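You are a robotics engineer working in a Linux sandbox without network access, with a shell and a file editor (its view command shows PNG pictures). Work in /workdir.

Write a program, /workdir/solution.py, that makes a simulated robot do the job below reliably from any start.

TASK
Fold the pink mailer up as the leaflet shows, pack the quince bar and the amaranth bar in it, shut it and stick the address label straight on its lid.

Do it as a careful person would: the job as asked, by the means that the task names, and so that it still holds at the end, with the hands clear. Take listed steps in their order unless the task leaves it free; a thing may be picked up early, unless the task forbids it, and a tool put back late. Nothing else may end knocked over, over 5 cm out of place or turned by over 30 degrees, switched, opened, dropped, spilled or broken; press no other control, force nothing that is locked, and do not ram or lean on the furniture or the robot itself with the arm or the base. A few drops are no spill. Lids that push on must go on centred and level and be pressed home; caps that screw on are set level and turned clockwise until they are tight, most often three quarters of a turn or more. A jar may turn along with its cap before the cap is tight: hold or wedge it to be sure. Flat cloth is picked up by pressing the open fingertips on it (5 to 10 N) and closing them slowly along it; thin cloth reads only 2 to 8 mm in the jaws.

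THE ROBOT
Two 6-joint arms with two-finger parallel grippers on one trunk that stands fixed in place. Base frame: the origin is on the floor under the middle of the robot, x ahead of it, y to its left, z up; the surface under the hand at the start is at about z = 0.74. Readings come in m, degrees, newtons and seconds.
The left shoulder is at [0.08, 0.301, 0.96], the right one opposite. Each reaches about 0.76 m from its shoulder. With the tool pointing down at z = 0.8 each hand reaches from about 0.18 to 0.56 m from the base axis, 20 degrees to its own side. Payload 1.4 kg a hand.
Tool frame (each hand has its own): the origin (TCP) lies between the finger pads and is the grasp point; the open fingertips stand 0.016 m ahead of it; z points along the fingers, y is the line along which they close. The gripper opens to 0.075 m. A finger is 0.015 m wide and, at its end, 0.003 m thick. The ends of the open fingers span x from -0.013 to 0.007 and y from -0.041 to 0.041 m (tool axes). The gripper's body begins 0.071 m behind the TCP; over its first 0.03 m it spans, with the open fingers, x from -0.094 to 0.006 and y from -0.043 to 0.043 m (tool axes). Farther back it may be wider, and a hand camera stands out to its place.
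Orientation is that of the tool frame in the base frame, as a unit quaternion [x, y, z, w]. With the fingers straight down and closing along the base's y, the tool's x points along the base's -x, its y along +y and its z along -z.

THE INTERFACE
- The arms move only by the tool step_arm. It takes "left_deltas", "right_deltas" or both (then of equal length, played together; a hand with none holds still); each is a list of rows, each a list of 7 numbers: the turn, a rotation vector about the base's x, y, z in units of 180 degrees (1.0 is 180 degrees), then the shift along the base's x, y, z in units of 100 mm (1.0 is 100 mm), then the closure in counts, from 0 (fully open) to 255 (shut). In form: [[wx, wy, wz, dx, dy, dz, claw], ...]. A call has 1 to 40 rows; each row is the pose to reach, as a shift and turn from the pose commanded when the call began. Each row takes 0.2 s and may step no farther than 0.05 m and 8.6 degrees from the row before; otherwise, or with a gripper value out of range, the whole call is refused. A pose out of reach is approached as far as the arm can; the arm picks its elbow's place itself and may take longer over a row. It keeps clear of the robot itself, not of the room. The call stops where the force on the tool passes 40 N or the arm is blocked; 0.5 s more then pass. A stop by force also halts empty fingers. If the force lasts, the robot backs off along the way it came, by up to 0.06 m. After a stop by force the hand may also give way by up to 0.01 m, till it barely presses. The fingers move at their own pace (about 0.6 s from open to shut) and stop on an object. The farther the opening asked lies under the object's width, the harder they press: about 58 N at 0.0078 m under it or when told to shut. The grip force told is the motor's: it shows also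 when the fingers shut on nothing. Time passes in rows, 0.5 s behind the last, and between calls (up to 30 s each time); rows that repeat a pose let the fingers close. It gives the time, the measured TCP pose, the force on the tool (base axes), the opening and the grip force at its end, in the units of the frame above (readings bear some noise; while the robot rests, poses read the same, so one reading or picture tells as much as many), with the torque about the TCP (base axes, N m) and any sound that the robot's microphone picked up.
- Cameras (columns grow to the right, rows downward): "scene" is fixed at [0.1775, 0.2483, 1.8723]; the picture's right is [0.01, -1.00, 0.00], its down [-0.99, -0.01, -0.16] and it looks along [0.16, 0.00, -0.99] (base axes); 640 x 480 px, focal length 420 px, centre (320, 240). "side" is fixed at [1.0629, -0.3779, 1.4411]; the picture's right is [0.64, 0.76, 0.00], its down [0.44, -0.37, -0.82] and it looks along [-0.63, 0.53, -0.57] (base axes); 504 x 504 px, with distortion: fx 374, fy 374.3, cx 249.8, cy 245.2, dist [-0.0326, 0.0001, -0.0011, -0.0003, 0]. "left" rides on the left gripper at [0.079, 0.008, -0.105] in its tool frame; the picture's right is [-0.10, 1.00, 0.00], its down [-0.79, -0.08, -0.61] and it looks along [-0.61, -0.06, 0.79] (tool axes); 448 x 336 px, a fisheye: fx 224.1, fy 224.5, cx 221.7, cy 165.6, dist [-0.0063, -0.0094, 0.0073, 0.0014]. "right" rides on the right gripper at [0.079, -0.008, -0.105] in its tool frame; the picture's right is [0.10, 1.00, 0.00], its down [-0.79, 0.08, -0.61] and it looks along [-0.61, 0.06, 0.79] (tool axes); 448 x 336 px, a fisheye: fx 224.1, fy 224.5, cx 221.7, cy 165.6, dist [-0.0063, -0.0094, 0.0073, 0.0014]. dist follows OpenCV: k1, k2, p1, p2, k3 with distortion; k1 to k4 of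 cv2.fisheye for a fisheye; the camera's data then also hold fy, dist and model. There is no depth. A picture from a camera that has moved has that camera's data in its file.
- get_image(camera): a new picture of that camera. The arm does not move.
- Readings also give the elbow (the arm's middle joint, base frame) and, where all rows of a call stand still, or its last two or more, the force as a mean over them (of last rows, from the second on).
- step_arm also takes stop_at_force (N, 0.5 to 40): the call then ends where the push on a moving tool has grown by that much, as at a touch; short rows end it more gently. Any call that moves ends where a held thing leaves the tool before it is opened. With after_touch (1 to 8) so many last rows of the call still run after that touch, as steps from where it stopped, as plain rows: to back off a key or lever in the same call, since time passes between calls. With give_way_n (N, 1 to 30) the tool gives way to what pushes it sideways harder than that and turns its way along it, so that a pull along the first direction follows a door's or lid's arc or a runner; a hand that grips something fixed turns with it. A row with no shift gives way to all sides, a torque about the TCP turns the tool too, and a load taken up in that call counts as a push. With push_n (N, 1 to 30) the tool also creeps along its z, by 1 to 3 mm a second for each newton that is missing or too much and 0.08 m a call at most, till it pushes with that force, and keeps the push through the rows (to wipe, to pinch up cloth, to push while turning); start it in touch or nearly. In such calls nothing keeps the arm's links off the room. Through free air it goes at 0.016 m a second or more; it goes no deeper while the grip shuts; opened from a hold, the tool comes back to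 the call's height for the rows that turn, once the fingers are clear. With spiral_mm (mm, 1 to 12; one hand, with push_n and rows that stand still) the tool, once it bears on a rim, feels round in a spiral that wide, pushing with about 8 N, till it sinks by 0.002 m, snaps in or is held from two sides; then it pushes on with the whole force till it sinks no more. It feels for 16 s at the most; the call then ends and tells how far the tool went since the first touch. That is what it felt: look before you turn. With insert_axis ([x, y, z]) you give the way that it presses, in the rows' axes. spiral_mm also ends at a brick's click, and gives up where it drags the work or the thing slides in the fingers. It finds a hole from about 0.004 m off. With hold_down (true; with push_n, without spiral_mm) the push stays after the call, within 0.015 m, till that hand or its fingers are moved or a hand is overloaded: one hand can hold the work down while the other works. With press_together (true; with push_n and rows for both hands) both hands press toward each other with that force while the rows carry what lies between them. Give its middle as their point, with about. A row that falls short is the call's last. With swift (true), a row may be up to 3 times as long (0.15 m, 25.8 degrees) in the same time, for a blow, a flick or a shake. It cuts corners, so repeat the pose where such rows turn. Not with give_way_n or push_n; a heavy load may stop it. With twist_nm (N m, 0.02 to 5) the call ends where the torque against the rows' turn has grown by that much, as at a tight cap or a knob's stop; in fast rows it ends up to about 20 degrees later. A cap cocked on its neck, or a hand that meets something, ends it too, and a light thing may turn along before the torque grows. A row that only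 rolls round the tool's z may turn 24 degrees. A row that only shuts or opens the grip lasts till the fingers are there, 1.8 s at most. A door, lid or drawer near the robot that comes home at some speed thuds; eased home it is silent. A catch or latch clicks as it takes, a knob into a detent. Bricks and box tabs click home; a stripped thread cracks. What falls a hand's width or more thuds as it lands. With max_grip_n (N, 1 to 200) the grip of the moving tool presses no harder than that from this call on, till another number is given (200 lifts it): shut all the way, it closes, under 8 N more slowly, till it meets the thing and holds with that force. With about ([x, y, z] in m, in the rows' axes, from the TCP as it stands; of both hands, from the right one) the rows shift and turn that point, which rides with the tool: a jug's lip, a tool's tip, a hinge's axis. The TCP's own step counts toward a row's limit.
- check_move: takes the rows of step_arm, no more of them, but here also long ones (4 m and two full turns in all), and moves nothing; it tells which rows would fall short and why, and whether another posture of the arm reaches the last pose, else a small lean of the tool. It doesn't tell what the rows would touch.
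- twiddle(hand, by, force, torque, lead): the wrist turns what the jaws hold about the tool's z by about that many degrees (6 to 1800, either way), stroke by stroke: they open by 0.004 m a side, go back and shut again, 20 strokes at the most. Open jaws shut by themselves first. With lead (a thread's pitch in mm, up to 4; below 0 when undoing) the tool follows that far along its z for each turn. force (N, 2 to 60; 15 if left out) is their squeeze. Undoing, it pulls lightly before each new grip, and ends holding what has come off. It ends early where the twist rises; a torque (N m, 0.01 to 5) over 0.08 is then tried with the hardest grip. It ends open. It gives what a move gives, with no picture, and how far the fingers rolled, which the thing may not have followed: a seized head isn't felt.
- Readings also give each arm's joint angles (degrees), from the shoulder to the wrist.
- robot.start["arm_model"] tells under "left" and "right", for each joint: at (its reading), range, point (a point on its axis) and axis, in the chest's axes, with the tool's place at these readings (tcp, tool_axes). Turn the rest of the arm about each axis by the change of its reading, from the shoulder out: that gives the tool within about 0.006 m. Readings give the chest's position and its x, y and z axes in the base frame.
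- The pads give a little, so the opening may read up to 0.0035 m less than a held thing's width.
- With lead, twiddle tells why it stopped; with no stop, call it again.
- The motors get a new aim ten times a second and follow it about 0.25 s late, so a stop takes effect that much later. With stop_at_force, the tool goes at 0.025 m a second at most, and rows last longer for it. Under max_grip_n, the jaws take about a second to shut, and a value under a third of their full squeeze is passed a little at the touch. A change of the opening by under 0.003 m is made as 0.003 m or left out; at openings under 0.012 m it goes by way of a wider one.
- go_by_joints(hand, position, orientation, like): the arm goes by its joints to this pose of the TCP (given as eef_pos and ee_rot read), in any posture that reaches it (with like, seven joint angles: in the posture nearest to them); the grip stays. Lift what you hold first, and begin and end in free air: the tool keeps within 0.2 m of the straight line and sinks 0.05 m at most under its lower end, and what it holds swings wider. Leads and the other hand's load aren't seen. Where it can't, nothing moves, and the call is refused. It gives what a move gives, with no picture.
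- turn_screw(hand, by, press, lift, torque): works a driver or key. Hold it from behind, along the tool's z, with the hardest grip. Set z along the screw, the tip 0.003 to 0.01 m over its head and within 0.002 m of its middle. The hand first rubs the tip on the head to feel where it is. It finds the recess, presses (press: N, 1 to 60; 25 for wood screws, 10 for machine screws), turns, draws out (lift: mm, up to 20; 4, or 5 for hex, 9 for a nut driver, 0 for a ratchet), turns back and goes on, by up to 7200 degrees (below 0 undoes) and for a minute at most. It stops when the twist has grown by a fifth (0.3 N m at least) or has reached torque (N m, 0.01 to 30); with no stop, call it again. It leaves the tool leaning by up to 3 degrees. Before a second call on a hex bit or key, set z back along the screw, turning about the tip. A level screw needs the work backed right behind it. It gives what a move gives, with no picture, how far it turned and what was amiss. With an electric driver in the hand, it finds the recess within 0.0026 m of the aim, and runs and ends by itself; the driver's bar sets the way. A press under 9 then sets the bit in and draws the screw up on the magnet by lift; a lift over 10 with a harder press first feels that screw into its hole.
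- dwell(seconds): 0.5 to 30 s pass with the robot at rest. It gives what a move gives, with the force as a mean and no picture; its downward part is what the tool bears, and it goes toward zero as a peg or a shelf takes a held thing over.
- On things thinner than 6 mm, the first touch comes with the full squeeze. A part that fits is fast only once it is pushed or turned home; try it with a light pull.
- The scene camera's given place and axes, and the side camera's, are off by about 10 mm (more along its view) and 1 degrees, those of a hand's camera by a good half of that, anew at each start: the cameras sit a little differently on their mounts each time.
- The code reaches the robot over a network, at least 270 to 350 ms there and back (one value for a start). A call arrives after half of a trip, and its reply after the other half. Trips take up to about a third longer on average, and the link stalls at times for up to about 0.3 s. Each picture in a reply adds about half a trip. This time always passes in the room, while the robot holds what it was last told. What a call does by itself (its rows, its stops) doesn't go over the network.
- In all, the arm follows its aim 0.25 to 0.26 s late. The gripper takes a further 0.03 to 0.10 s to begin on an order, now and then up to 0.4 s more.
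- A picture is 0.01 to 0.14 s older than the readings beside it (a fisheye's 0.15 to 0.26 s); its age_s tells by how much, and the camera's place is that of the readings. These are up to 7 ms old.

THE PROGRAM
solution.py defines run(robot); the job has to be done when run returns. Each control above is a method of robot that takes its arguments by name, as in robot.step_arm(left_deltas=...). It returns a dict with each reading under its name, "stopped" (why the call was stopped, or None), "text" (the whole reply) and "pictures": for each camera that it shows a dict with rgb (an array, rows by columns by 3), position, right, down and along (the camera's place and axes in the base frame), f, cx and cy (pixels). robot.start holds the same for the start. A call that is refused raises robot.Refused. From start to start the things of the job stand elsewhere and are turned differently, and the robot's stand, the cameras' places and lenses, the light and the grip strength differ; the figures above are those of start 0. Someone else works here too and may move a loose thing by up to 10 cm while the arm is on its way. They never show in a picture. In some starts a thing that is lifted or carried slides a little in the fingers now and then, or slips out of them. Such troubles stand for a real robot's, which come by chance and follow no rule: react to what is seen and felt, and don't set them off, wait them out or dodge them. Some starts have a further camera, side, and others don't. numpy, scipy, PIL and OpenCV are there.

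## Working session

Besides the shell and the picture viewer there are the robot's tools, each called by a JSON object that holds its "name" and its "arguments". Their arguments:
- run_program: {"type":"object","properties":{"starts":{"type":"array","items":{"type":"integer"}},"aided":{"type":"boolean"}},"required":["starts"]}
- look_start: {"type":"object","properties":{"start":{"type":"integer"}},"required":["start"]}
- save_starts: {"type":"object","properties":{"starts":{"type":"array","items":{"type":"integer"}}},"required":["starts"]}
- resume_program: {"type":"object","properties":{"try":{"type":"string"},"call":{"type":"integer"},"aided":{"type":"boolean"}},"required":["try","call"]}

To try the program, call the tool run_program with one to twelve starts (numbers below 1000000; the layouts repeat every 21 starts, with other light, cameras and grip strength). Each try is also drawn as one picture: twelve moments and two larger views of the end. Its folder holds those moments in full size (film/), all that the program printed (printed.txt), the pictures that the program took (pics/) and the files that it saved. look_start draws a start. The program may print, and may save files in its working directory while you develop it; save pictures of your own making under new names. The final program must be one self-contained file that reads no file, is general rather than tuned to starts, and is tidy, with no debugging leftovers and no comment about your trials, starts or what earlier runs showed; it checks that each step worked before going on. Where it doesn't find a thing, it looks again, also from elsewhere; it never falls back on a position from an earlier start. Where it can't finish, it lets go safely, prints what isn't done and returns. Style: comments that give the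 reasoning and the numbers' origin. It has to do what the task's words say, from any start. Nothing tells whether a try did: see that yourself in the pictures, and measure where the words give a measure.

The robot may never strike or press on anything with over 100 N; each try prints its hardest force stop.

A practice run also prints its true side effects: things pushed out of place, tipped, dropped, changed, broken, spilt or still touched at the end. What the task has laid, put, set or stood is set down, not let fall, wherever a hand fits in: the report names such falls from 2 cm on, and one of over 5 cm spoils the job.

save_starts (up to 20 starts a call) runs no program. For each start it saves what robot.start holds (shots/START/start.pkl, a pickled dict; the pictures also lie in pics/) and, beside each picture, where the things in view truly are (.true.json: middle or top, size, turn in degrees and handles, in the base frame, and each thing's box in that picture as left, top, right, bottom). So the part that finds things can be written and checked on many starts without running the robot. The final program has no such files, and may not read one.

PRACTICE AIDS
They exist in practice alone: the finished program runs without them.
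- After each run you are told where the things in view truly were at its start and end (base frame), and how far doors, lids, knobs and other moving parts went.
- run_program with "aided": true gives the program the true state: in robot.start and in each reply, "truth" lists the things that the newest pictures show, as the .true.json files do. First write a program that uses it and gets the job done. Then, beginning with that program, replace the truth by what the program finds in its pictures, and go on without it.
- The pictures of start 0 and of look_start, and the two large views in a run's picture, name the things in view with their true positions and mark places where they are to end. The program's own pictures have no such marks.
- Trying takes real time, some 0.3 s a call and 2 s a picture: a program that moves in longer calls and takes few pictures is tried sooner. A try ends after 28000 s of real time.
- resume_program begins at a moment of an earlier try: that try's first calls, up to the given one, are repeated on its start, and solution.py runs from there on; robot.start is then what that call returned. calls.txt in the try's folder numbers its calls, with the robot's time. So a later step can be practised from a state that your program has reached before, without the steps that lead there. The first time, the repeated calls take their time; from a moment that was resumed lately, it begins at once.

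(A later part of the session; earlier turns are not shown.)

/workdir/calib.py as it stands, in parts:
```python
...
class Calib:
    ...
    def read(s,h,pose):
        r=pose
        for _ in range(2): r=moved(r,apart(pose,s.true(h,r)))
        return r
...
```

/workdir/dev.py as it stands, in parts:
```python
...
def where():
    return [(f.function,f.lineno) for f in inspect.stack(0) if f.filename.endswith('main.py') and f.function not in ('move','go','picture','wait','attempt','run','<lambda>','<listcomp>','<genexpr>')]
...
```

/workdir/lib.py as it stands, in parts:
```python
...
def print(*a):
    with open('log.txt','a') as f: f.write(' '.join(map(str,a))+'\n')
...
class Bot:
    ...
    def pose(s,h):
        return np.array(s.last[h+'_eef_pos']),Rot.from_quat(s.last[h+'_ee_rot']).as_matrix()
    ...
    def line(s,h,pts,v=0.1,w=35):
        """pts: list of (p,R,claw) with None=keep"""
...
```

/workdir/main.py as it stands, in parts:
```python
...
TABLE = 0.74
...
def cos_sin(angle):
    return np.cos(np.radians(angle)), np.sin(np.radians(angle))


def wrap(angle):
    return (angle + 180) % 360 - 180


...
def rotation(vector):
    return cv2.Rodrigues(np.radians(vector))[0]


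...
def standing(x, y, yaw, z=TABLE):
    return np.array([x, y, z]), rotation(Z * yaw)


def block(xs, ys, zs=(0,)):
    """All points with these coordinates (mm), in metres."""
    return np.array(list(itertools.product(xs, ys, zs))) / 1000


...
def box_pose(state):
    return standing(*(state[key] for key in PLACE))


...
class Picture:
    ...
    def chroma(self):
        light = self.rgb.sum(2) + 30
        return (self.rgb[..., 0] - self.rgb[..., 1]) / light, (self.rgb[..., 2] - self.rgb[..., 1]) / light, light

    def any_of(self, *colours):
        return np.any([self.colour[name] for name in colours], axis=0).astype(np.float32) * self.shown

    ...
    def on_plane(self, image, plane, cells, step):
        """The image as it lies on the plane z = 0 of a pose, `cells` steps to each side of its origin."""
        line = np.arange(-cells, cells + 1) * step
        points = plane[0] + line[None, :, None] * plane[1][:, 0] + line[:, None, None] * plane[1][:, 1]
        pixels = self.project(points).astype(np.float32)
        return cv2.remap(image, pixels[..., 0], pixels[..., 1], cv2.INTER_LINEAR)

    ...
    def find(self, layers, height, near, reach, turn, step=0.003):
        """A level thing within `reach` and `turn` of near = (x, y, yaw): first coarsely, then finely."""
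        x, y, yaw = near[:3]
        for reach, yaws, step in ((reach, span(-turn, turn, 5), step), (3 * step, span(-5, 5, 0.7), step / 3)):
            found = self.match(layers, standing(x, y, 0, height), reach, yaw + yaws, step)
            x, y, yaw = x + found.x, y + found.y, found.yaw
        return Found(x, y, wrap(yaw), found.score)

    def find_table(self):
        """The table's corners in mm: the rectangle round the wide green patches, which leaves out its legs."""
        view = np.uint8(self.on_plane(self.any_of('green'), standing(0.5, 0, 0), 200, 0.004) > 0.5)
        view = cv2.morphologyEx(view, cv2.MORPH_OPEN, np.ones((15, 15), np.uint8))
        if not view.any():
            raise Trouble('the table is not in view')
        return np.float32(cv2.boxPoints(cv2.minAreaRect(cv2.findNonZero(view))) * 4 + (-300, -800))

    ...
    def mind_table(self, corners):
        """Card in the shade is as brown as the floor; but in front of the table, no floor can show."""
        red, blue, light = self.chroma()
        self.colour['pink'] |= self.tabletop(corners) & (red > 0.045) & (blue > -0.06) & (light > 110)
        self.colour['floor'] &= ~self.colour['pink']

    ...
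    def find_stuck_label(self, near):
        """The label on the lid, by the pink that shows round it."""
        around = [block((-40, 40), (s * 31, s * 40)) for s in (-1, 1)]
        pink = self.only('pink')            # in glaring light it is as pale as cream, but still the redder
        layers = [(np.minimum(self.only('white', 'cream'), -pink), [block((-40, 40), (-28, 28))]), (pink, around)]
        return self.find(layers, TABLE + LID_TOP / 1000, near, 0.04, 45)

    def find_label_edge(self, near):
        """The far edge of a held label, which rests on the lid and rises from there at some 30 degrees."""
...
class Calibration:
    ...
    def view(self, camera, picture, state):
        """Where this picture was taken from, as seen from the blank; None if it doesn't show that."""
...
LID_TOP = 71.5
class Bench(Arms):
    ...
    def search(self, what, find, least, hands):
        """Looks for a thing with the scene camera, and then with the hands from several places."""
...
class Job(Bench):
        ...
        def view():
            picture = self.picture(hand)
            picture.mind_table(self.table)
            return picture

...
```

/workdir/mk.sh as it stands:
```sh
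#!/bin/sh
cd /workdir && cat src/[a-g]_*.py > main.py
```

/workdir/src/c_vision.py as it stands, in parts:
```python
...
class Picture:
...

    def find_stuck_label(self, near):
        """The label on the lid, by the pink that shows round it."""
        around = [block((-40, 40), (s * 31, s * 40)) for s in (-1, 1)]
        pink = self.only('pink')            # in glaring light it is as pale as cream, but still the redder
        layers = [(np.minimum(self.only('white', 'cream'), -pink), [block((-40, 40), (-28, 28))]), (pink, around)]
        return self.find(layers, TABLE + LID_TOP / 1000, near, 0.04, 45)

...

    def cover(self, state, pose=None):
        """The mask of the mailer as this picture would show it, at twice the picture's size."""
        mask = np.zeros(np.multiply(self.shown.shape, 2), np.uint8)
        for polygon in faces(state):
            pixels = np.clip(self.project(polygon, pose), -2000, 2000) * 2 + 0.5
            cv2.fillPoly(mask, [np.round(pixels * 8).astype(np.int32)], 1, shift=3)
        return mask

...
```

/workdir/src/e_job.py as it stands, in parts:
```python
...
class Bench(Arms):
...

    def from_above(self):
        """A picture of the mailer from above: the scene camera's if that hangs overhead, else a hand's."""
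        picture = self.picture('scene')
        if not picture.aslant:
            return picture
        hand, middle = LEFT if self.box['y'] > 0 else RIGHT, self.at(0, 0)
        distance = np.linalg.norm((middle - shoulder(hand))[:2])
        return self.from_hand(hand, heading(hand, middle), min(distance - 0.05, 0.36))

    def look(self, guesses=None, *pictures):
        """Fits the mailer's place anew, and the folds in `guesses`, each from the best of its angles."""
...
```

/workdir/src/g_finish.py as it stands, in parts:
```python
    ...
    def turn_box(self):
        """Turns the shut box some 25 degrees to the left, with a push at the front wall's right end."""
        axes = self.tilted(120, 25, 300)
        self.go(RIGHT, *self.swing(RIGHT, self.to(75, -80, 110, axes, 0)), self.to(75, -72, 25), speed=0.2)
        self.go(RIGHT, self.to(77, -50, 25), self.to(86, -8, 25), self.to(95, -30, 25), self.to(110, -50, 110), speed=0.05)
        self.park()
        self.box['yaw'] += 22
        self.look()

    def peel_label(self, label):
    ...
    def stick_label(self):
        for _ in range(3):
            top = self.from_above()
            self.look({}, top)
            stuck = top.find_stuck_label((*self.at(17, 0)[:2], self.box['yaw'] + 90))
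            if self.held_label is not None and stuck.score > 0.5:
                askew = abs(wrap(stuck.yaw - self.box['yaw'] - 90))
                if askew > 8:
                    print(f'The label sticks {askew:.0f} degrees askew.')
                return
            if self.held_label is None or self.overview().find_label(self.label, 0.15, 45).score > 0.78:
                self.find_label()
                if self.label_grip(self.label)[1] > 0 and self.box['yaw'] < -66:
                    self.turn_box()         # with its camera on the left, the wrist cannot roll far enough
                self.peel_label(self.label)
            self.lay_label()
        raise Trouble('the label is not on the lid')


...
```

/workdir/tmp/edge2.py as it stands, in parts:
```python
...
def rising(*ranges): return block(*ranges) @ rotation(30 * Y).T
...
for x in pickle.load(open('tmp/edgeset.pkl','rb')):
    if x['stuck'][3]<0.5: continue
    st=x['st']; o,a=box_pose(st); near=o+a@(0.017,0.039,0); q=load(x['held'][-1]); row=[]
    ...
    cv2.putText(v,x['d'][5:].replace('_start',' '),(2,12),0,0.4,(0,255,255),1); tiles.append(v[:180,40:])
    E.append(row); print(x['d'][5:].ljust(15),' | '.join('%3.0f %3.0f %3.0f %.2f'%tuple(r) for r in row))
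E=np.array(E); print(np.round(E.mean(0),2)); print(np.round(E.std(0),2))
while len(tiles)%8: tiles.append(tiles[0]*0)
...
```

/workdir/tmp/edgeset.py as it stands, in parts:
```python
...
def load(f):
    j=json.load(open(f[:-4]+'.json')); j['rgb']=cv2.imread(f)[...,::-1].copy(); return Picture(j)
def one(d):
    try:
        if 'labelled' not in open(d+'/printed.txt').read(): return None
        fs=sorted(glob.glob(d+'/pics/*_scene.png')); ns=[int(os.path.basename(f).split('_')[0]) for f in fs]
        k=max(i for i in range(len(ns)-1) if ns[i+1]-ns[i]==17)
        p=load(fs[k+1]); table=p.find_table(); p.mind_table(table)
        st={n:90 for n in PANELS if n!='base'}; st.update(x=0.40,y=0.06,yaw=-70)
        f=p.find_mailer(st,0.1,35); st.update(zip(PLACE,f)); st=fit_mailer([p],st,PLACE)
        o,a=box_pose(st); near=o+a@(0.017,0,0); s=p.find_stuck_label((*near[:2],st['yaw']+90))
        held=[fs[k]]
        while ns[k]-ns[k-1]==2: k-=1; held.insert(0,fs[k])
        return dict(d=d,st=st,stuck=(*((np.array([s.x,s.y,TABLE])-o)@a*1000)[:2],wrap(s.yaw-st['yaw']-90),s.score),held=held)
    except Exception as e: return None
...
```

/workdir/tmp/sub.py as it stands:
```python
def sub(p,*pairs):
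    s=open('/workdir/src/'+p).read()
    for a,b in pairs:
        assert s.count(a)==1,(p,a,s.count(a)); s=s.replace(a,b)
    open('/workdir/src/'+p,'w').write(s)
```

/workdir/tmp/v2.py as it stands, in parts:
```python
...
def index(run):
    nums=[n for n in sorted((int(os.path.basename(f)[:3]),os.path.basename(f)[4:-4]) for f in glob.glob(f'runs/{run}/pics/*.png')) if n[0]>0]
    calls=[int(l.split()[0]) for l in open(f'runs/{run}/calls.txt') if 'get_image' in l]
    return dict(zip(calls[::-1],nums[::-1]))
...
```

View /workdir/tmp/m.png

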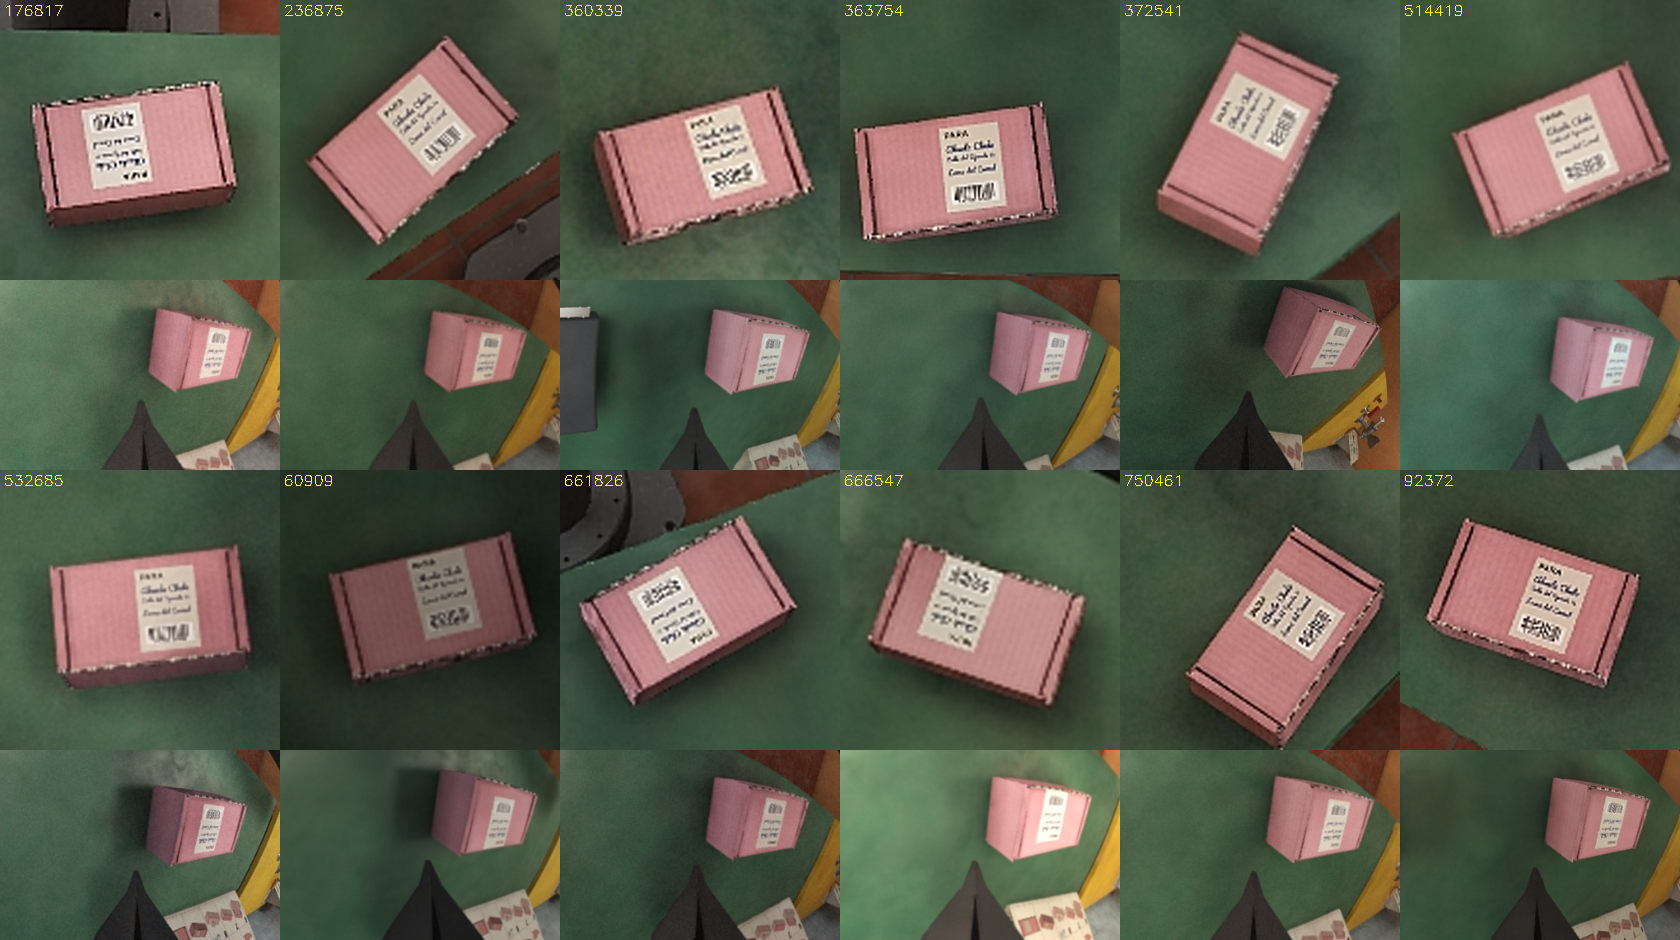

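```bash
cd /workdir; cat > tmp/edge3.py <<'E'
import sys, json, glob, os, pickle, numpy as np, cv2
sys.path.insert(0,'/workdir'); sys.path.insert(0,'tmp')
from main import *
from edgeset import load, one
rows=[]
for d in sys.argv[1:]:
    x=one(d); st=x['st']; o,a=box_pose(st); near=o+a@(0.017,0.039,0); tiles=[]; res=[]
    fs=sorted(glob.glob(d+'/pics/*_scene.png')); k=fs.index(x['held'][-1]); k0=fs.index(x['held'][0])
    for f in [fs[k0-1]]+x['held']+[fs[k+1]]:
        q=load(f); pl=standing(st['x'],st['y'],st['yaw'],TABLE+0.0715)
        v=np.ascontiguousarray(np.uint8(q.on_plane(np.float32(q.lens['rgb']),pl,150,0.0007)[::-1,:,::-1]))
        cv2.rectangle(v,(int(150-88/.7),int(150-51.5/.7)),(int(150+88/.7),int(150+51.5/.7)),(0,255,255),1)
        if f in x['held']:
            e=q.find_label_edge((*near[:2],st['yaw']+90)); p=(np.array([e.x,e.y,TABLE])-o)@a*1000; t=wrap(e.yaw-st['yaw']-90)
            c,s=cos_sin(t); cv2.line(v,*[(int(150+(p[0]+k*c)/.7),int(150-(p[1]+k*s)/.7)) for k in (-28,28)],(255,0,0),1); res.append([round(p[0]),round(p[1]),round(t),round(e.score,2)])
        tiles.append(v[40:260])
    print(d,res,np.round(x['stuck'],1),'cam',np.round((q.pose[0]-o)@a,2))
    while len(tiles)<6: tiles.append(tiles[0]*0)
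    rows.append(np.hstack(tiles))
cv2.imwrite('tmp/m.png',np.vstack(rows[:4]))
E
python3 tmp/edge3.py runs/145_start60909 runs/145_start666547 runs/145_start360339 runs/145_start176817 runs/145_start{372541,514419,750461,661826,363754,92372,236875,532685}
```

```text
runs/145_start60909 [[19, 32, -9, 0.66], [13, 38, -9, 0.64]] [12.8  4.8 -4.7  0.8] cam [-0.13 -0.19  1.12]
runs/145_start666547 [[22, 42, 1, 0.83], [17, 38, 1, 0.85]] [18.4 -5.2  0.   1. ] cam [-0.16  0.2   1.48]
runs/145_start360339 [[15, 35, 0, 0.85], [16, 39, 0, 0.87]] [18.8  3.7  4.7  0.8] cam [-0.28 -0.12  1.13]
runs/145_start176817 [[18, 45, -2, 0.83], [17, 42, -3, 0.87]] [15.7 -1.8  1.4  0.9] cam [0.11 0.4  1.47]
runs/145_start372541 [[18, 37, -3, 0.86]] [19.7 -1.3  1.3  0.9] cam [-0.42 -0.09  1.43]
runs/145_start514419 [[16, 54, 1, 0.84], [20, 34, 1, 0.88], [16, 37, 1, 0.88]] [14.9 -0.7  0.   0.9] cam [ 0.02 -0.15  1.1 ]
runs/145_start750461 [[19, 35, -5, 0.88], [11, 39, 2, 0.88]] [15.4  2.3  2.6  0.9] cam [-0.33 -0.24  1.46]
runs/145_start661826 [[16, 42, 1, 0.89]] [16.5  3.1 -2.   0.9] cam [0.16 0.2  1.12]
runs/145_start363754 [[17, 36, 2, 0.89], [15, 39, 3, 0.89]] [19.1  0.7 -0.7  0.9] cam [ 0.16 -0.14  1.12]
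runs/145_start92372 [[18, 39, 2, 0.89]] [18.6 -2.3 -2.   0.9] cam [ 0.14 -0.2   1.12]
runs/145_start236875 [[17, 40, -1, 0.86]] [18.1  0.8 -0.   0.9] cam [-0.02 -0.08  1.1 ]
runs/145_start532685 [[17, 36, -1, 0.9], [16, 38, -1, 0.9]] [17.6 -2.1 -2.   0.9] cam [ 0.05 -0.34  1.11]
```

View /workdir/tmp/m.png

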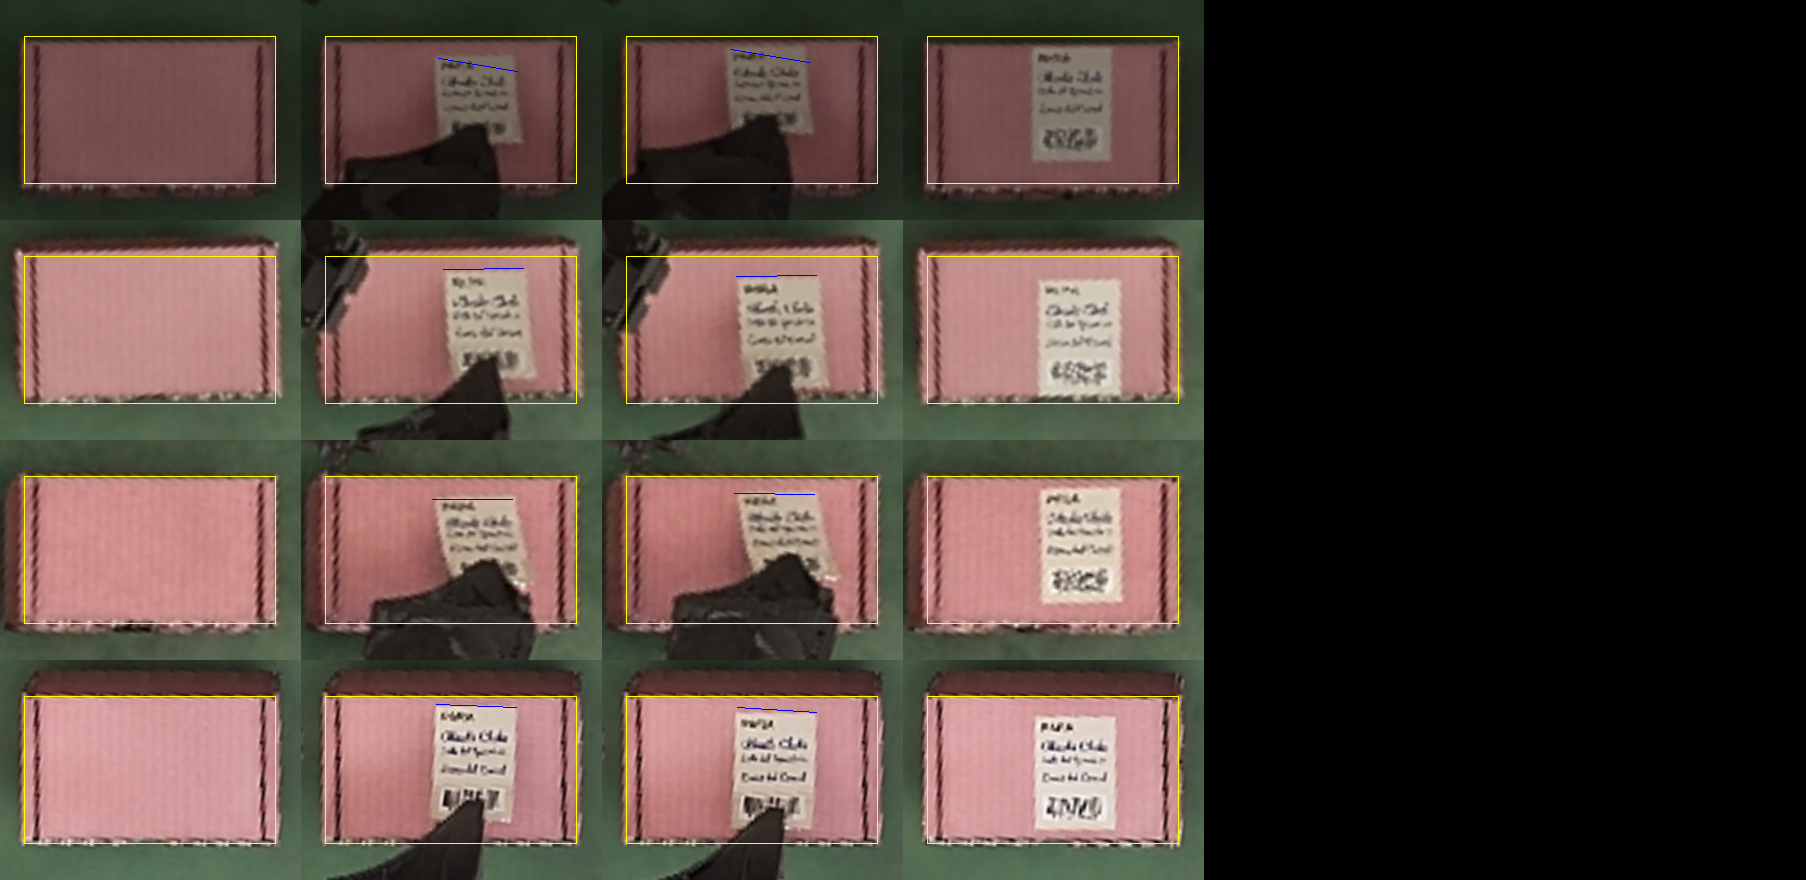

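```bash
cd /workdir; python3 - <<'E'
import re,glob,numpy as np
for d in sorted(glob.glob('runs/140_*')+glob.glob('runs/129_*')+glob.glob('runs/128_*')):
    t=open(d+'/dev.log').read()
    if 'stick the label on (call' not in t: continue
    m=re.findall(r'calibrated \[(.*?)\] true \((.*?)\)',t)
    if not m or 'None' in m[-1][1]: continue
    g=np.array(eval(m[-1][0]))[:3]-np.array(eval(m[-1][1])[:3])
    def err(l):
        e=eval(re.search(r'look (\{.*?\})',l)[1]); tr=eval(re.search(r'true (\(.*?\))',l)[1])
        v=np.array([e['x'],e['y'],e['yaw']])-tr[:3]-g; a=np.radians(tr[2]); c,s=np.cos(a),np.sin(a)
        return '%3.0f %3.0f %3.0f'%(v[0]*c+v[1]*s,-v[0]*s+v[1]*c,v[2])
    a,b=t.split('== stick the label on'); b,c=(b.split('== check that')+[''])[:2]
    L=lambda s:[l for l in s.splitlines() if l.startswith('   look')]
    print(d[5:].ljust(14),'two views',err(L(a)[-1]),'| scene',err(L(b)[0]),'| two views at end',err(L(c)[-1]) if c else '')
E
```

```text
128_start101   two views   1   0  -0 | scene   1   2   1 | two views at end   1  -0  -0
128_start102   two views   0  -3  -0 | scene   1  -1  -0 | two views at end   1  -3  -0
128_start108   two views  -0  -2   0 | scene  -0  -1   0 | two views at end   1  -2  -1
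128_start115   two views  -0  -0   0 | scene   0   1   0 | two views at end  -0  -0   0
128_start120   two views   3  -1   1 | scene   2  -2   1 | two views at end   3  -3   0
129_start106   two views   1  -3   1 | scene   0  -2   1 | two views at end   1   2  -0
129_start107   two views   2  -3  -1 | scene   1  -1  -1 | two views at end   2  -3  -1
129_start109   two views   1  -4   0 | scene   0  -1   0 | two views at end   0  -3   1
129_start110   two views   1  -0   1 | scene   1   2   2 | two views at end   1  -3   1
129_start138   two views   4  -5  -1 | scene   3  -4  -1 | two views at end   5  -5  -1
140_start205   two views   1  -2   1 | scene   0  -0   1 | two views at end   1  -1   1
140_start206   two views  -1  -3   0 | scene  -0  -0   0 | two views at end  -0  -1  -1
140_start207   two views   1  -3  -1 | scene  -0  -1  -0 | two views at end   1  -3  -1
140_start208   two views   2  -3   2 | scene   0   2   1 | two views at end   2  -2   2
140_start209   two views   2  -2  -1 | scene   0  -2  -1 | two views at end   1  -2  -0
140_start211   two views   1  -2  -0 | scene   1  -1  -0 | two views at end   3   6  -0
140_start212   two views   2  -2  -1 | scene   1  -1  -1 | two views at end   2  -2  -1
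140_start213   two views   0  -3   0 | scene   0  -2   0 | two views at end   1  -3  -1
140_start214   two views   2  -4  -1 | scene   1  -1  -1 | two views at end   2  -2  -0
140_start215   two views  -1  -1   1 | scene  -0   1   1 | two views at end   0  -1   0
140_start216   two views  -1  -3   0 | scene  -0  -1  -1 | two views at end   0  -1   0
```

```bash
cd /workdir; python3 tmp/edgeset.py >/dev/null; python3 - <<'E'
t=open('tmp/edge2.py').read()
a=t.index('def v1'); b=t.index('V=[')
t=t[:a]+'''def mk(fr):
  def v(self,near):
    light=self.chroma()[2]
    black=light<fr*np.median(light[self.colour['pink']])
    pale = np.float32((1 - 2 * self.any_of('pink', 'green', 'floor'))*~(black&self.colour['dark']))
    layers = [(pale, [rising((-45, 0), (-28, 28))]), (-pale, [block((0, 9), (-37, 37))]+[rising((-45, 0), (s * 28, s * 37)) for s in (-1, 1)])]
    return self.find(layers, TABLE + LID_TOP / 1000, near, 0.03, 25)
  return v
def v3(self,near):
    light=self.chroma()[2]
    black=light<0.5*np.median(light[self.colour['pink']])
    pale = np.float32(~black)*(1 - 2 * self.any_of('pink', 'green', 'floor'))
    layers = [(pale, [rising((-45, 0), (-28, 28))]), (-pale, [block((0, 9), (-37, 37))]+[rising((-45, 0), (s * 28, s * 37)) for s in (-1, 1)])]
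    return self.find(layers, TABLE + LID_TOP / 1000, near, 0.03, 25)
v1=mk(0.5); v2=mk(0.42)
'''+t[b:]
t=t.replace("if x['stuck'][3]<0.5: continue","if x['stuck'][3]<0.5 or x['d'][5:8]<'128': continue").replace("E.append(row); print(","E.append(row)\n    if np.ptp(row,axis=0)[:3].max()>1.6 or min(r[3] for r in row)<0.8: print(")
open('tmp/edge2b.py','w').write(t)
E
python3 tmp/edge2b.py
```

```text
140_start208      5   4  -5 0.78 |   7   5  -9 0.77 |   2   9   3 0.73 |   7   5  -9 0.70
141_start2107    -1   2   1 0.79 |  -1   2   1 0.79 |  -1   2   1 0.79 |  -1   2   1 0.79
141_start6315    -2  -6   1 0.86 |  -1  -6  -2 0.86 |  -1  -6  -2 0.86 |  -1  -6  -2 0.86
145_start176817   2   4  -5 0.87 |   1   4  -1 0.87 |   1   4  -1 0.87 |   1   4  -1 0.87
145_start363754  -4  -1   3 0.89 |  -3  -2   1 0.90 |  -3  -2   1 0.90 |  -3  -2   1 0.90
145_start60909   -0  -7  -4 0.64 |  -0  -7  -4 0.63 |  -0  -7  -4 0.63 |  -0  -7  -4 0.63
[[-0.7   0.09 -0.47  0.87]
 [-0.63  0.1  -0.56  0.87]
 [-0.73  0.18 -0.32  0.87]
 [-0.63  0.1  -0.56  0.86]]
[[1.9  2.9  2.9  0.04]
 [1.99 2.94 2.97 0.04]
 [1.72 3.11 2.76 0.05]
 [1.99 2.94 2.97 0.05]]
```

```bash
cd /workdir; cat > tmp/edge4.py <<'E'
import sys, pickle, numpy as np, cv2
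sys.path.insert(0,'/workdir'); sys.path.insert(0,'tmp')
from main import *
from edgeset import load
S=pickle.load(open('tmp/edgeset.pkl','rb'))
x=[x for x in S if '60909' in x['d']][0]; st=x['st']; q=load(x['held'][-1]); pl=standing(st['x'],st['y'],st['yaw'],TABLE+0.0715)
P=lambda im:q.on_plane(np.float32(im),pl,150,0.0005)[::-1]
cv2.imwrite('tmp/m.png',np.uint8(np.hstack([np.clip(P(q.rgb)[...,::-1],0,255)]+[np.dstack([P(q.any_of(c))*255]*3) for c in ('pink','floor','dark','green')])))
for x in S:
    if x['d'][5:8]<'135': continue
    st=x['st']; q=load(x['held'][-1]); pl=standing(st['x'],st['y'],st['yaw'],TABLE+0.0715)
    ch=[q.on_plane(np.float32(c),pl,60,0.001) for c in q.chroma()]
    f=lambda xs,ys:' '.join('%.3f'%np.median(c[60+ys[0]:60+ys[1],60+xs[0]:60+xs[1]]) if i<2 else '%3.0f'%np.median(c[60+ys[0]:60+ys[1],60+xs[0]:60+xs[1]]) for i,c in enumerate(ch))
    print(x['d'][5:].ljust(16),'label',f((0,35),(5,28)),' lid',f((-50,-25),(0,40)))
E
python3 tmp/edge4.py
```

```text
135_start155     label 0.041 -0.031 566  lid 0.161 -0.010 524
135_start156     label 0.026 -0.040 504  lid 0.115 -0.013 487
135_start158     label 0.027 -0.030 523  lid 0.130 -0.007 476
135_start160     label 0.022 -0.035 533  lid 0.123 -0.014 494
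135_start161     label 0.021 -0.035 586  lid 0.121 -0.007 552
140_start205     label 0.029 -0.034 546  lid 0.134 -0.007 525
140_start206     label 0.017 -0.031 623  lid 0.125 -0.006 559
140_start207     label 0.027 -0.028 571  lid 0.131 -0.011 539
140_start208     label 0.003 -0.022 588  lid 0.099 -0.009 547
140_start209     label 0.007 -0.041 504  lid 0.097 -0.016 471
140_start211     label 0.047 -0.037 548  lid 0.152 -0.003 516
140_start212     label 0.033 -0.038 524  lid 0.131 -0.010 487
140_start213     label 0.031 -0.042 604  lid 0.140 -0.011 524
140_start214     label 0.014 -0.035 484  lid 0.136 -0.012 409
140_start215     label 0.024 -0.031 602  lid 0.131 -0.007 541
140_start216     label 0.040 -0.032 497  lid 0.157 -0.002 441
141_start10523   label 0.020 -0.032 566  lid 0.114 -0.008 533
141_start11575   label 0.007 -0.031 514  lid 0.121 -0.011 442
141_start12627   label 0.044 -0.043 438  lid 0.128 0.001 422
141_start2107    label 0.006 -0.041 532  lid 0.101 -0.017 467
141_start3158    label 0.017 -0.023 556  lid 0.120 -0.005 524
141_start4210    label 0.006 -0.029 540  lid 0.091 -0.012 498
141_start5262    label 0.023 -0.036 582  lid 0.128 -0.010 549
141_start6315    label 0.029 -0.034 524  lid 0.129 -0.009 542
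141_start7367    label 0.024 -0.030 550  lid 0.127 -0.009 510
141_start8419    label 0.025 -0.033 585  lid 0.134 -0.010 520
141_start9471    label 0.029 -0.033 521  lid 0.122 -0.010 504
145_start176817  label -0.006 -0.032 491  lid 0.081 -0.015 475
145_start236875  label 0.026 -0.030 569  lid 0.134 -0.007 520
145_start360339  label 0.033 -0.036 494  lid 0.146 -0.012 487
145_start363754  label 0.030 -0.027 578  lid 0.142 -0.007 516
145_start372541  label 0.026 -0.031 498  lid 0.149 -0.000 450
145_start514419  label 0.024 -0.030 561  lid 0.127 -0.008 501
145_start532685  label 0.028 -0.036 582  lid 0.126 -0.010 537
145_start60909   label 0.044 -0.029 600  lid 0.155 -0.001 562
145_start661826  label 0.016 -0.036 537  lid 0.129 -0.011 468
145_start666547  label 0.006 -0.039 460  lid 0.096 -0.014 440
145_start750461  label 0.030 -0.032 502  lid 0.145 -0.009 482
145_start92372   label 0.029 -0.032 527  lid 0.149 -0.010 478
```

View /workdir/tmp/m.png

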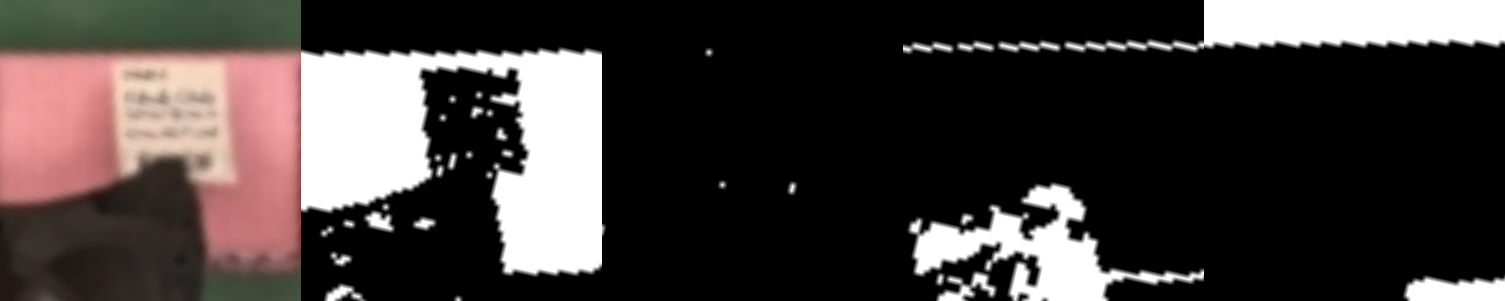

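```bash
cd /workdir; python3 - <<'E'
t=open('tmp/edge2.py').read()
a=t.index('def v1'); b=t.index('V=[')
t=t[:a]+'''def ev(self,near,d,loc):
    red=self.chroma()[0]
    lid=np.median(self.on_plane(red,standing(*near[:2],0,TABLE+LID_TOP/1000),30,0.002)[self.on_plane(self.any_of('pink'),standing(*near[:2],0,TABLE+LID_TOP/1000),30,0.002)>0.5]) if loc else np.median(red[self.colour['pink']])
    return np.float32((1-2*(self.colour['green']|(red>lid-d)))*~self.colour['dark']),lid
def mk(d,loc):
  def v(self,near):
    pale,lid = ev(self,near,d,loc)
    layers = [(pale, [rising((-45, 0), (-28, 28))]), (-pale, [block((0, 9), (-37, 37))]+[rising((-45, 0), (s * 28, s * 37)) for s in (-1, 1)])]
    f=self.find(layers, TABLE + LID_TOP / 1000, near, 0.03, 25); L.append(lid); return f
  return v
L=[]
v1=mk(0.05,0); v2=mk(0.06,0); v3=mk(0.05,1)
'''+t[b:]
t=t.replace("if x['stuck'][3]<0.5: continue","if x['stuck'][3]<0.5 or x['d'][5:8]<'128': continue").replace("E.append(row); print(","E.append(row)\n    if np.ptp(row,axis=0)[:3].max()>3.1 or min(r[3] for r in row)<0.8: print(np.round(L[-2:],3),")
open('tmp/edge2b.py','w').write(t)
E
python3 tmp/edge2b.py
```

```text
[0.111 0.114] 128_start102      1   1  -3 0.89 |   1   3  -3 0.89 |   0   1   1 0.89 |  -0   3   1 0.89
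[0.104 0.143] 128_start108     -1  -1  -5 0.89 |  -1  -2  -1 0.85 |  -0  -3  -1 0.76 |   0   1  -5 0.91
[0.123 0.114] 128_start115      1   3  -2 0.90 |   1   3  -1 0.91 |  -0   3   2 0.91 |  -0   3   2 0.91
[0.131 0.133] 129_start106     -0  -2  -0 0.83 |  -2   1   3 0.88 |  -2  -0  -0 0.89 |  -2   1   3 0.89
[0.127 0.128] 129_start109      1  -0  -2 0.84 |  -1   3   4 0.87 |  -1   2   1 0.89 |  -2   4   4 0.86
[0.126 0.141] 135_start155      0  -0  -6 0.82 |  -1   2  -3 0.89 |   0   1  -6 0.88 |  -0   3  -3 0.89
[0.11  0.107] 135_start156     -4  10   2 0.89 |  -4  10   4 0.90 |  -2   8  -2 0.88 |  -5   9   4 0.90
[0.116 0.121] 135_start158      2  -2   1 0.84 |   3   2  -2 0.80 |   2  -0   1 0.88 |   3   1  -2 0.77
[0.128 0.124] 135_start161     -2  -2   4 0.90 |  -2   0   4 0.90 |   0  -0   1 0.90 |  -2   0   4 0.90
[0.136 0.134] 140_start206     -2  -1   4 0.88 |  -4   2   7 0.80 |  -4   2   7 0.84 |  -4   2   7 0.81
[0.13 0.13] 140_start207     -1  -3   0 0.87 |  -3   1   5 0.88 |  -1   0   0 0.89 |  -3   1   5 0.88
[0.106 0.104] 140_start208      5   4  -5 0.78 |   5   4  -4 0.85 |   4   3  -1 0.84 |   5   4  -4 0.85
[0.127 0.152] 140_start211      1   1  -9 0.90 |   0  -1  -9 0.89 |  -0  -2  -9 0.84 |  -2   2  -5 0.89
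[0.127 0.149] 140_start216      0  -0   1 0.83 |  -1   3   3 0.91 |  -1   2   3 0.91 |  -0   5   1 0.88
[0.123 0.119] 141_start11575   -0   1  -5 0.89 |  -3   4   2 0.86 |  -1   3  -2 0.89 |  -1   3  -2 0.87
[0.126 0.128] 141_start12627    1   4  -2 0.89 |   1   1  -2 0.90 |   0  -1  -1 0.87 |   0   1  -2 0.90
[0.107 0.105] 141_start2107    -1   2   1 0.79 |   0  -0  -2 0.90 |   0  -1  -1 0.90 |   0  -0  -2 0.89
[0.119 0.12 ] 141_start3158    -3   1   1 0.89 |  -3   4   4 0.85 |  -2   3   1 0.88 |  -3   4   4 0.85
[0.124 0.122] 141_start6315    -2  -6   1 0.86 |  -1  -3   1 0.88 |  -1  -4   1 0.89 |  -2  -3   1 0.88
[0.121 0.125] 141_start7367    -1  -2   5 0.86 |   1   2  -0 0.86 |   0   1   2 0.87 |   0   2   3 0.83
[0.129 0.121] 145_start236875  -1  -1  -1 0.86 |  -1   2  -1 0.86 |  -2   1  -1 0.90 |  -1   2  -1 0.88
[0.136 0.132] 145_start360339  -3  -4  -5 0.87 |  -3  -2  -0 0.84 |  -2  -3  -2 0.88 |  -2  -3  -0 0.86
[0.148 0.142] 145_start372541  -1  -1  -4 0.86 |  -2   2  -3 0.82 |  -2   2  -3 0.86 |  -2   2  -3 0.84
[0.126 0.12 ] 145_start514419   1  -2   1 0.88 |   0   1  -0 0.89 |   0  -0   1 0.90 |   0   1   1 0.90
[0.094 0.147] 145_start60909   -0  -7  -4 0.64 |  -3  -9   3 0.34 |   1 -45  -1 -0.29 |  -4   8   3 0.80
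[0.134 0.13 ] 145_start750461  -4  -3  -1 0.88 |  -1  -1  -5 0.88 |  -3  -0  -1 0.89 |  -1  -1  -5 0.90
[0.14  0.139] 145_start92372   -1   1   4 0.89 |   1   3  -1 0.90 |  -0   3   2 0.90 |   1   3  -1 0.90
[[-0.7   0.09 -0.47  0.87]
 [-0.7   1.63  0.2   0.87]
 [-0.53 -0.07 -0.12  0.86]
 [-0.77  2.04  0.29  0.88]]
[[1.9  2.9  2.9  0.04]
 [1.99 2.64 2.98 0.08]
 [1.48 6.85 2.56 0.17]
 [1.92 2.21 2.86 0.03]]
```

```bash
cd /workdir; sed -i 's/^v1=mk.*/v1=mk(0.06,1); v2=mk(0.065,1); v3=mk(0.07,1)/; s/max()>3.1/max()>4.1/' tmp/edge2b.py; python3 tmp/edge2b.py
cat > tmp/edge5.py <<'E'
import sys, pickle, glob, numpy as np, cv2
sys.path.insert(0,'/workdir'); sys.path.insert(0,'tmp')
from main import *
from edgeset import load
def ev(self,near,d=0.062):
    red=self.chroma()[0]
    lid=np.median(self.on_plane(red,standing(*near[:2],0,TABLE+LID_TOP/1000),30,0.002)[self.on_plane(self.any_of('pink'),standing(*near[:2],0,TABLE+LID_TOP/1000),30,0.002)>0.5])
    return np.float32((1-2*(self.colour['green']|(red>lid-d)))*~self.colour['dark'])
def new(self,near):
    pale=ev(self,near)
    around = [block((-40, 40), (s * 31, s * 40)) for s in (-1, 1)]
    return self.find([(pale, [block((-40, 40), (-28, 28))]), (-pale, around)], TABLE + LID_TOP / 1000, near, 0.04, 45)
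R=[]
for x in pickle.load(open('tmp/edgeset.pkl','rb')):
    d=x['d']; st=x['st']; o,a=box_pose(st); near=(*(o+a@(0.017,0,0))[:2],st['yaw']+90)
    fs=sorted(glob.glob(d+'/pics/*_scene.png')); k=fs.index(x['held'][-1]); k0=fs.index(x['held'][0])
    if d[5:8]<'135': continue
    r=[]
    for f in (fs[k+1],fs[k0-1]):
        q=load(f); q.mind_table(q.find_table())
        for s in (q.find_stuck_label(near),new(q,near)): r+=[s.score,wrap(s.yaw-near[2])]
    R.append(r)
R=np.array(R); np.set_printoptions(precision=2,suppress=True); print(R.min(0),R.max(0),R.std(0),sep='\n')
E
python3 tmp/edge5.py
```

```text
[0.109 0.109] 128_start101     -1  -1  -1 0.89 |  -1  -1   1 0.90 |   1  -1  -4 0.88 |   2  -2  -4 0.87
[0.114 0.114] 128_start115      1   3  -2 0.90 |  -0   2   2 0.91 |  -0   2   2 0.90 |  -1   1   2 0.90
[0.128 0.128] 129_start109      1  -0  -2 0.84 |  -0   3   1 0.89 |  -1   2   1 0.90 |  -1   1   3 0.88
[0.129 0.129] 129_start110     -2   6   3 0.89 |  -2   6   3 0.89 |  -1   6   2 0.91 |  -0   5  -1 0.91
[0.141 0.141] 135_start155      0  -0  -6 0.82 |  -1   2  -3 0.90 |  -1   2  -3 0.89 |  -2   1  -1 0.88
[0.107 0.107] 135_start156     -4  10   2 0.89 |  -3   8  -0 0.87 |  -1   7  -4 0.85 |  -1   6  -4 0.82
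[0.121 0.121] 135_start158      2  -2   1 0.84 |   2   1   1 0.87 |   2  -0   1 0.88 |   0  -1   5 0.86
[0.104 0.104] 140_start208      5   4  -5 0.78 |   4   3  -1 0.85 |   3   2  -1 0.86 |   3   1  -0 0.87
[0.138 0.138] 140_start215     -3  -1  -1 0.88 |  -3  -0  -3 0.90 |  -5  -1   1 0.87 |  -3  -1  -3 0.90
[0.119 0.119] 141_start11575   -0   1  -5 0.89 |  -2   2  -0 0.89 |  -1   2  -1 0.90 |  -1   1  -1 0.90
[0.128 0.128] 141_start12627    1   4  -2 0.89 |   0  -1  -2 0.88 |   1  -1  -1 0.87 |  -0  -2  -1 0.82
[0.105 0.105] 141_start2107    -1   2   1 0.79 |   0  -1  -1 0.90 |  -0  -2  -1 0.90 |   1  -2  -3 0.89
[0.08 0.08] 145_start176817   2   4  -5 0.87 |   0   1   1 0.89 |   0  -0   1 0.87 |   0  -0   1 0.85
[0.121 0.121] 145_start236875  -1  -1  -1 0.86 |  -2   0  -1 0.90 |  -3   0   4 0.89 |  -3   0   4 0.88
[0.147 0.147] 145_start60909   -0  -7  -4 0.64 | -12   2  20 0.72 |  -5   1   7 0.75 |  -7   0  11 0.76
[0.092 0.092] 145_start666547  -1   3   1 0.85 |   0   1   0 0.89 |   1  -0  -3 0.86 |   0  -1   0 0.86
[0.13 0.13] 145_start750461  -4  -3  -1 0.88 |  -3  -1   0 0.89 |  -1  -2  -5 0.89 |  -1  -2  -5 0.89
[0.139 0.139] 145_start92372   -1   1   4 0.89 |  -0   3   2 0.90 |   1   2  -1 0.90 |  -0   2   4 0.90
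[[-0.7   0.09 -0.47  0.87]
 [-0.83  0.89  0.49  0.89]
 [-0.46  0.35 -0.23  0.88]
 [-0.55 -0.23 -0.13  0.88]]
[[1.9  2.9  2.9  0.04]
 [2.32 2.05 3.76 0.03]
 [1.79 2.04 2.59 0.02]
 [1.78 1.98 3.14 0.03]]
[  0.73  -6.77   0.84  -8.77  -0.4  -50.    -0.37 -50.  ]
[ 0.99  5.44  0.99  4.11 -0.37 35.26 -0.24 50.  ]
[ 0.05  2.45  0.04  2.51  0.01 21.85  0.03 37.18]
```

```bash
cd /workdir/tmp; python3 - <<'E'
from sub import sub
t=open('../src/c_vision.py').read()
a=t.index('    def find_stuck_label'); b=t.index('    def cover(')
sub('c_vision.py',(t[a:b],'''    def find_on_lid(self, near, label, around, reach, turn):
        """Places the label's polygons on what is paler than the lid, and the polygons `around` them off that."""
        red, _, light = self.chroma()
        height = TABLE + LID_TOP / 1000
        pink, *views = (self.on_plane(image, standing(*near[:2], 0, height), 30, 0.002)
                        for image in (self.any_of('pink'), red, light))
        lid_red, lid_light = (np.median(view[pink >= pink.mean()]) for view in views)
        # In glare and in shade, the label's red chroma lies some 0.1 under the lid's. The black hand tells nothing.
        pale = np.float32(np.where(self.colour['green'] | (red > lid_red - 0.065), -1, light > lid_light / 2))
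        return self.find([(pale, label), (-pale, around)], height, near, reach, turn)

    def find_stuck_label(self, near):
        around = [block((-40, 40), (s * 31, s * 40)) for s in (-1, 1)]
        return self.find_on_lid(near, [block((-40, 40), (-28, 28))], around, 0.04, 45)

    def find_label_edge(self, near):
        """The far edge of a held label, which rests on the lid and rises from there at some 30 degrees."""
        def rising(*ranges):
            return block(*ranges) @ rotation(30 * Y).T

        around = [block((0, 9), (-37, 37))] + [rising((-45, 0), (s * 28, s * 37)) for s in (-1, 1)]
        return self.find_on_lid(near, [rising((-45, 0), (-28, 28))], around, 0.03, 25)

'''))
sub('e_job.py',('''    def from_above(self):
        """A picture of the mailer from above: the scene camera's if that hangs overhead, else a hand's."""
        picture = self.picture('scene')
        if not picture.aslant:
            return picture
        hand, middle''','''    def from_above(self):
        """A picture of the mailer from above: the scene camera's if that hangs overhead, else a hand's."""
        picture = self.picture('scene')
        return self.from_close_above() if picture.aslant else picture

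    def from_close_above(self):
        hand, middle'''))
sub('g_finish.py',('''        self.box['yaw'] += 22
        self.look()
''','''        self.box['yaw'] += 22
        self.look()
'''),('''                    self.turn_box()         # with its camera on the left, the wrist cannot roll far enough
''','''                    self.turn_box()         # with its camera on the left, the wrist cannot roll far enough
                # The label has 11 mm to spare, and from afar, a wall in the shade can shift the fit by 5 mm.
                self.look({}, self.from_close_above())
'''))
E
cd ..; ./mk.sh; sed -i 's/^v1=mk.*/v1=mk(0.065,1); v2=v1; v3=v1/' tmp/edge2b.py; python3 tmp/edge2b.py; python3 tmp/edge5.py
```

```text
[0.109 0.109] 128_start101     -1  -1   1 0.88 |   1  -1  -4 0.88 |   1  -1  -4 0.88 |   1  -1  -4 0.88
[0.128 0.128] 141_start12627   -1  -1   5 0.86 |   1  -1  -1 0.87 |   1  -1  -1 0.87 |   1  -1  -1 0.87
[0.147 0.147] 145_start60909   -6   0  11 0.77 |  -5   1   7 0.75 |  -5   1   7 0.75 |  -5   1   7 0.75
[[-0.58  0.32 -0.01  0.88]
 [-0.46  0.35 -0.23  0.88]
 [-0.46  0.35 -0.23  0.88]
 [-0.46  0.35 -0.23  0.88]]
[[1.86 2.03 2.96 0.02]
 [1.79 2.04 2.59 0.02]
 [1.79 2.04 2.59 0.02]
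 [1.79 2.04 2.59 0.02]]
[  0.82  -8.77   0.84  -8.77  -0.37 -50.    -0.37 -50.  ]
[ 0.98  4.7   0.99  4.11 -0.22 50.   -0.24 50.  ]
[ 0.04  2.65  0.04  2.51  0.03 38.59  0.03 37.18]
```

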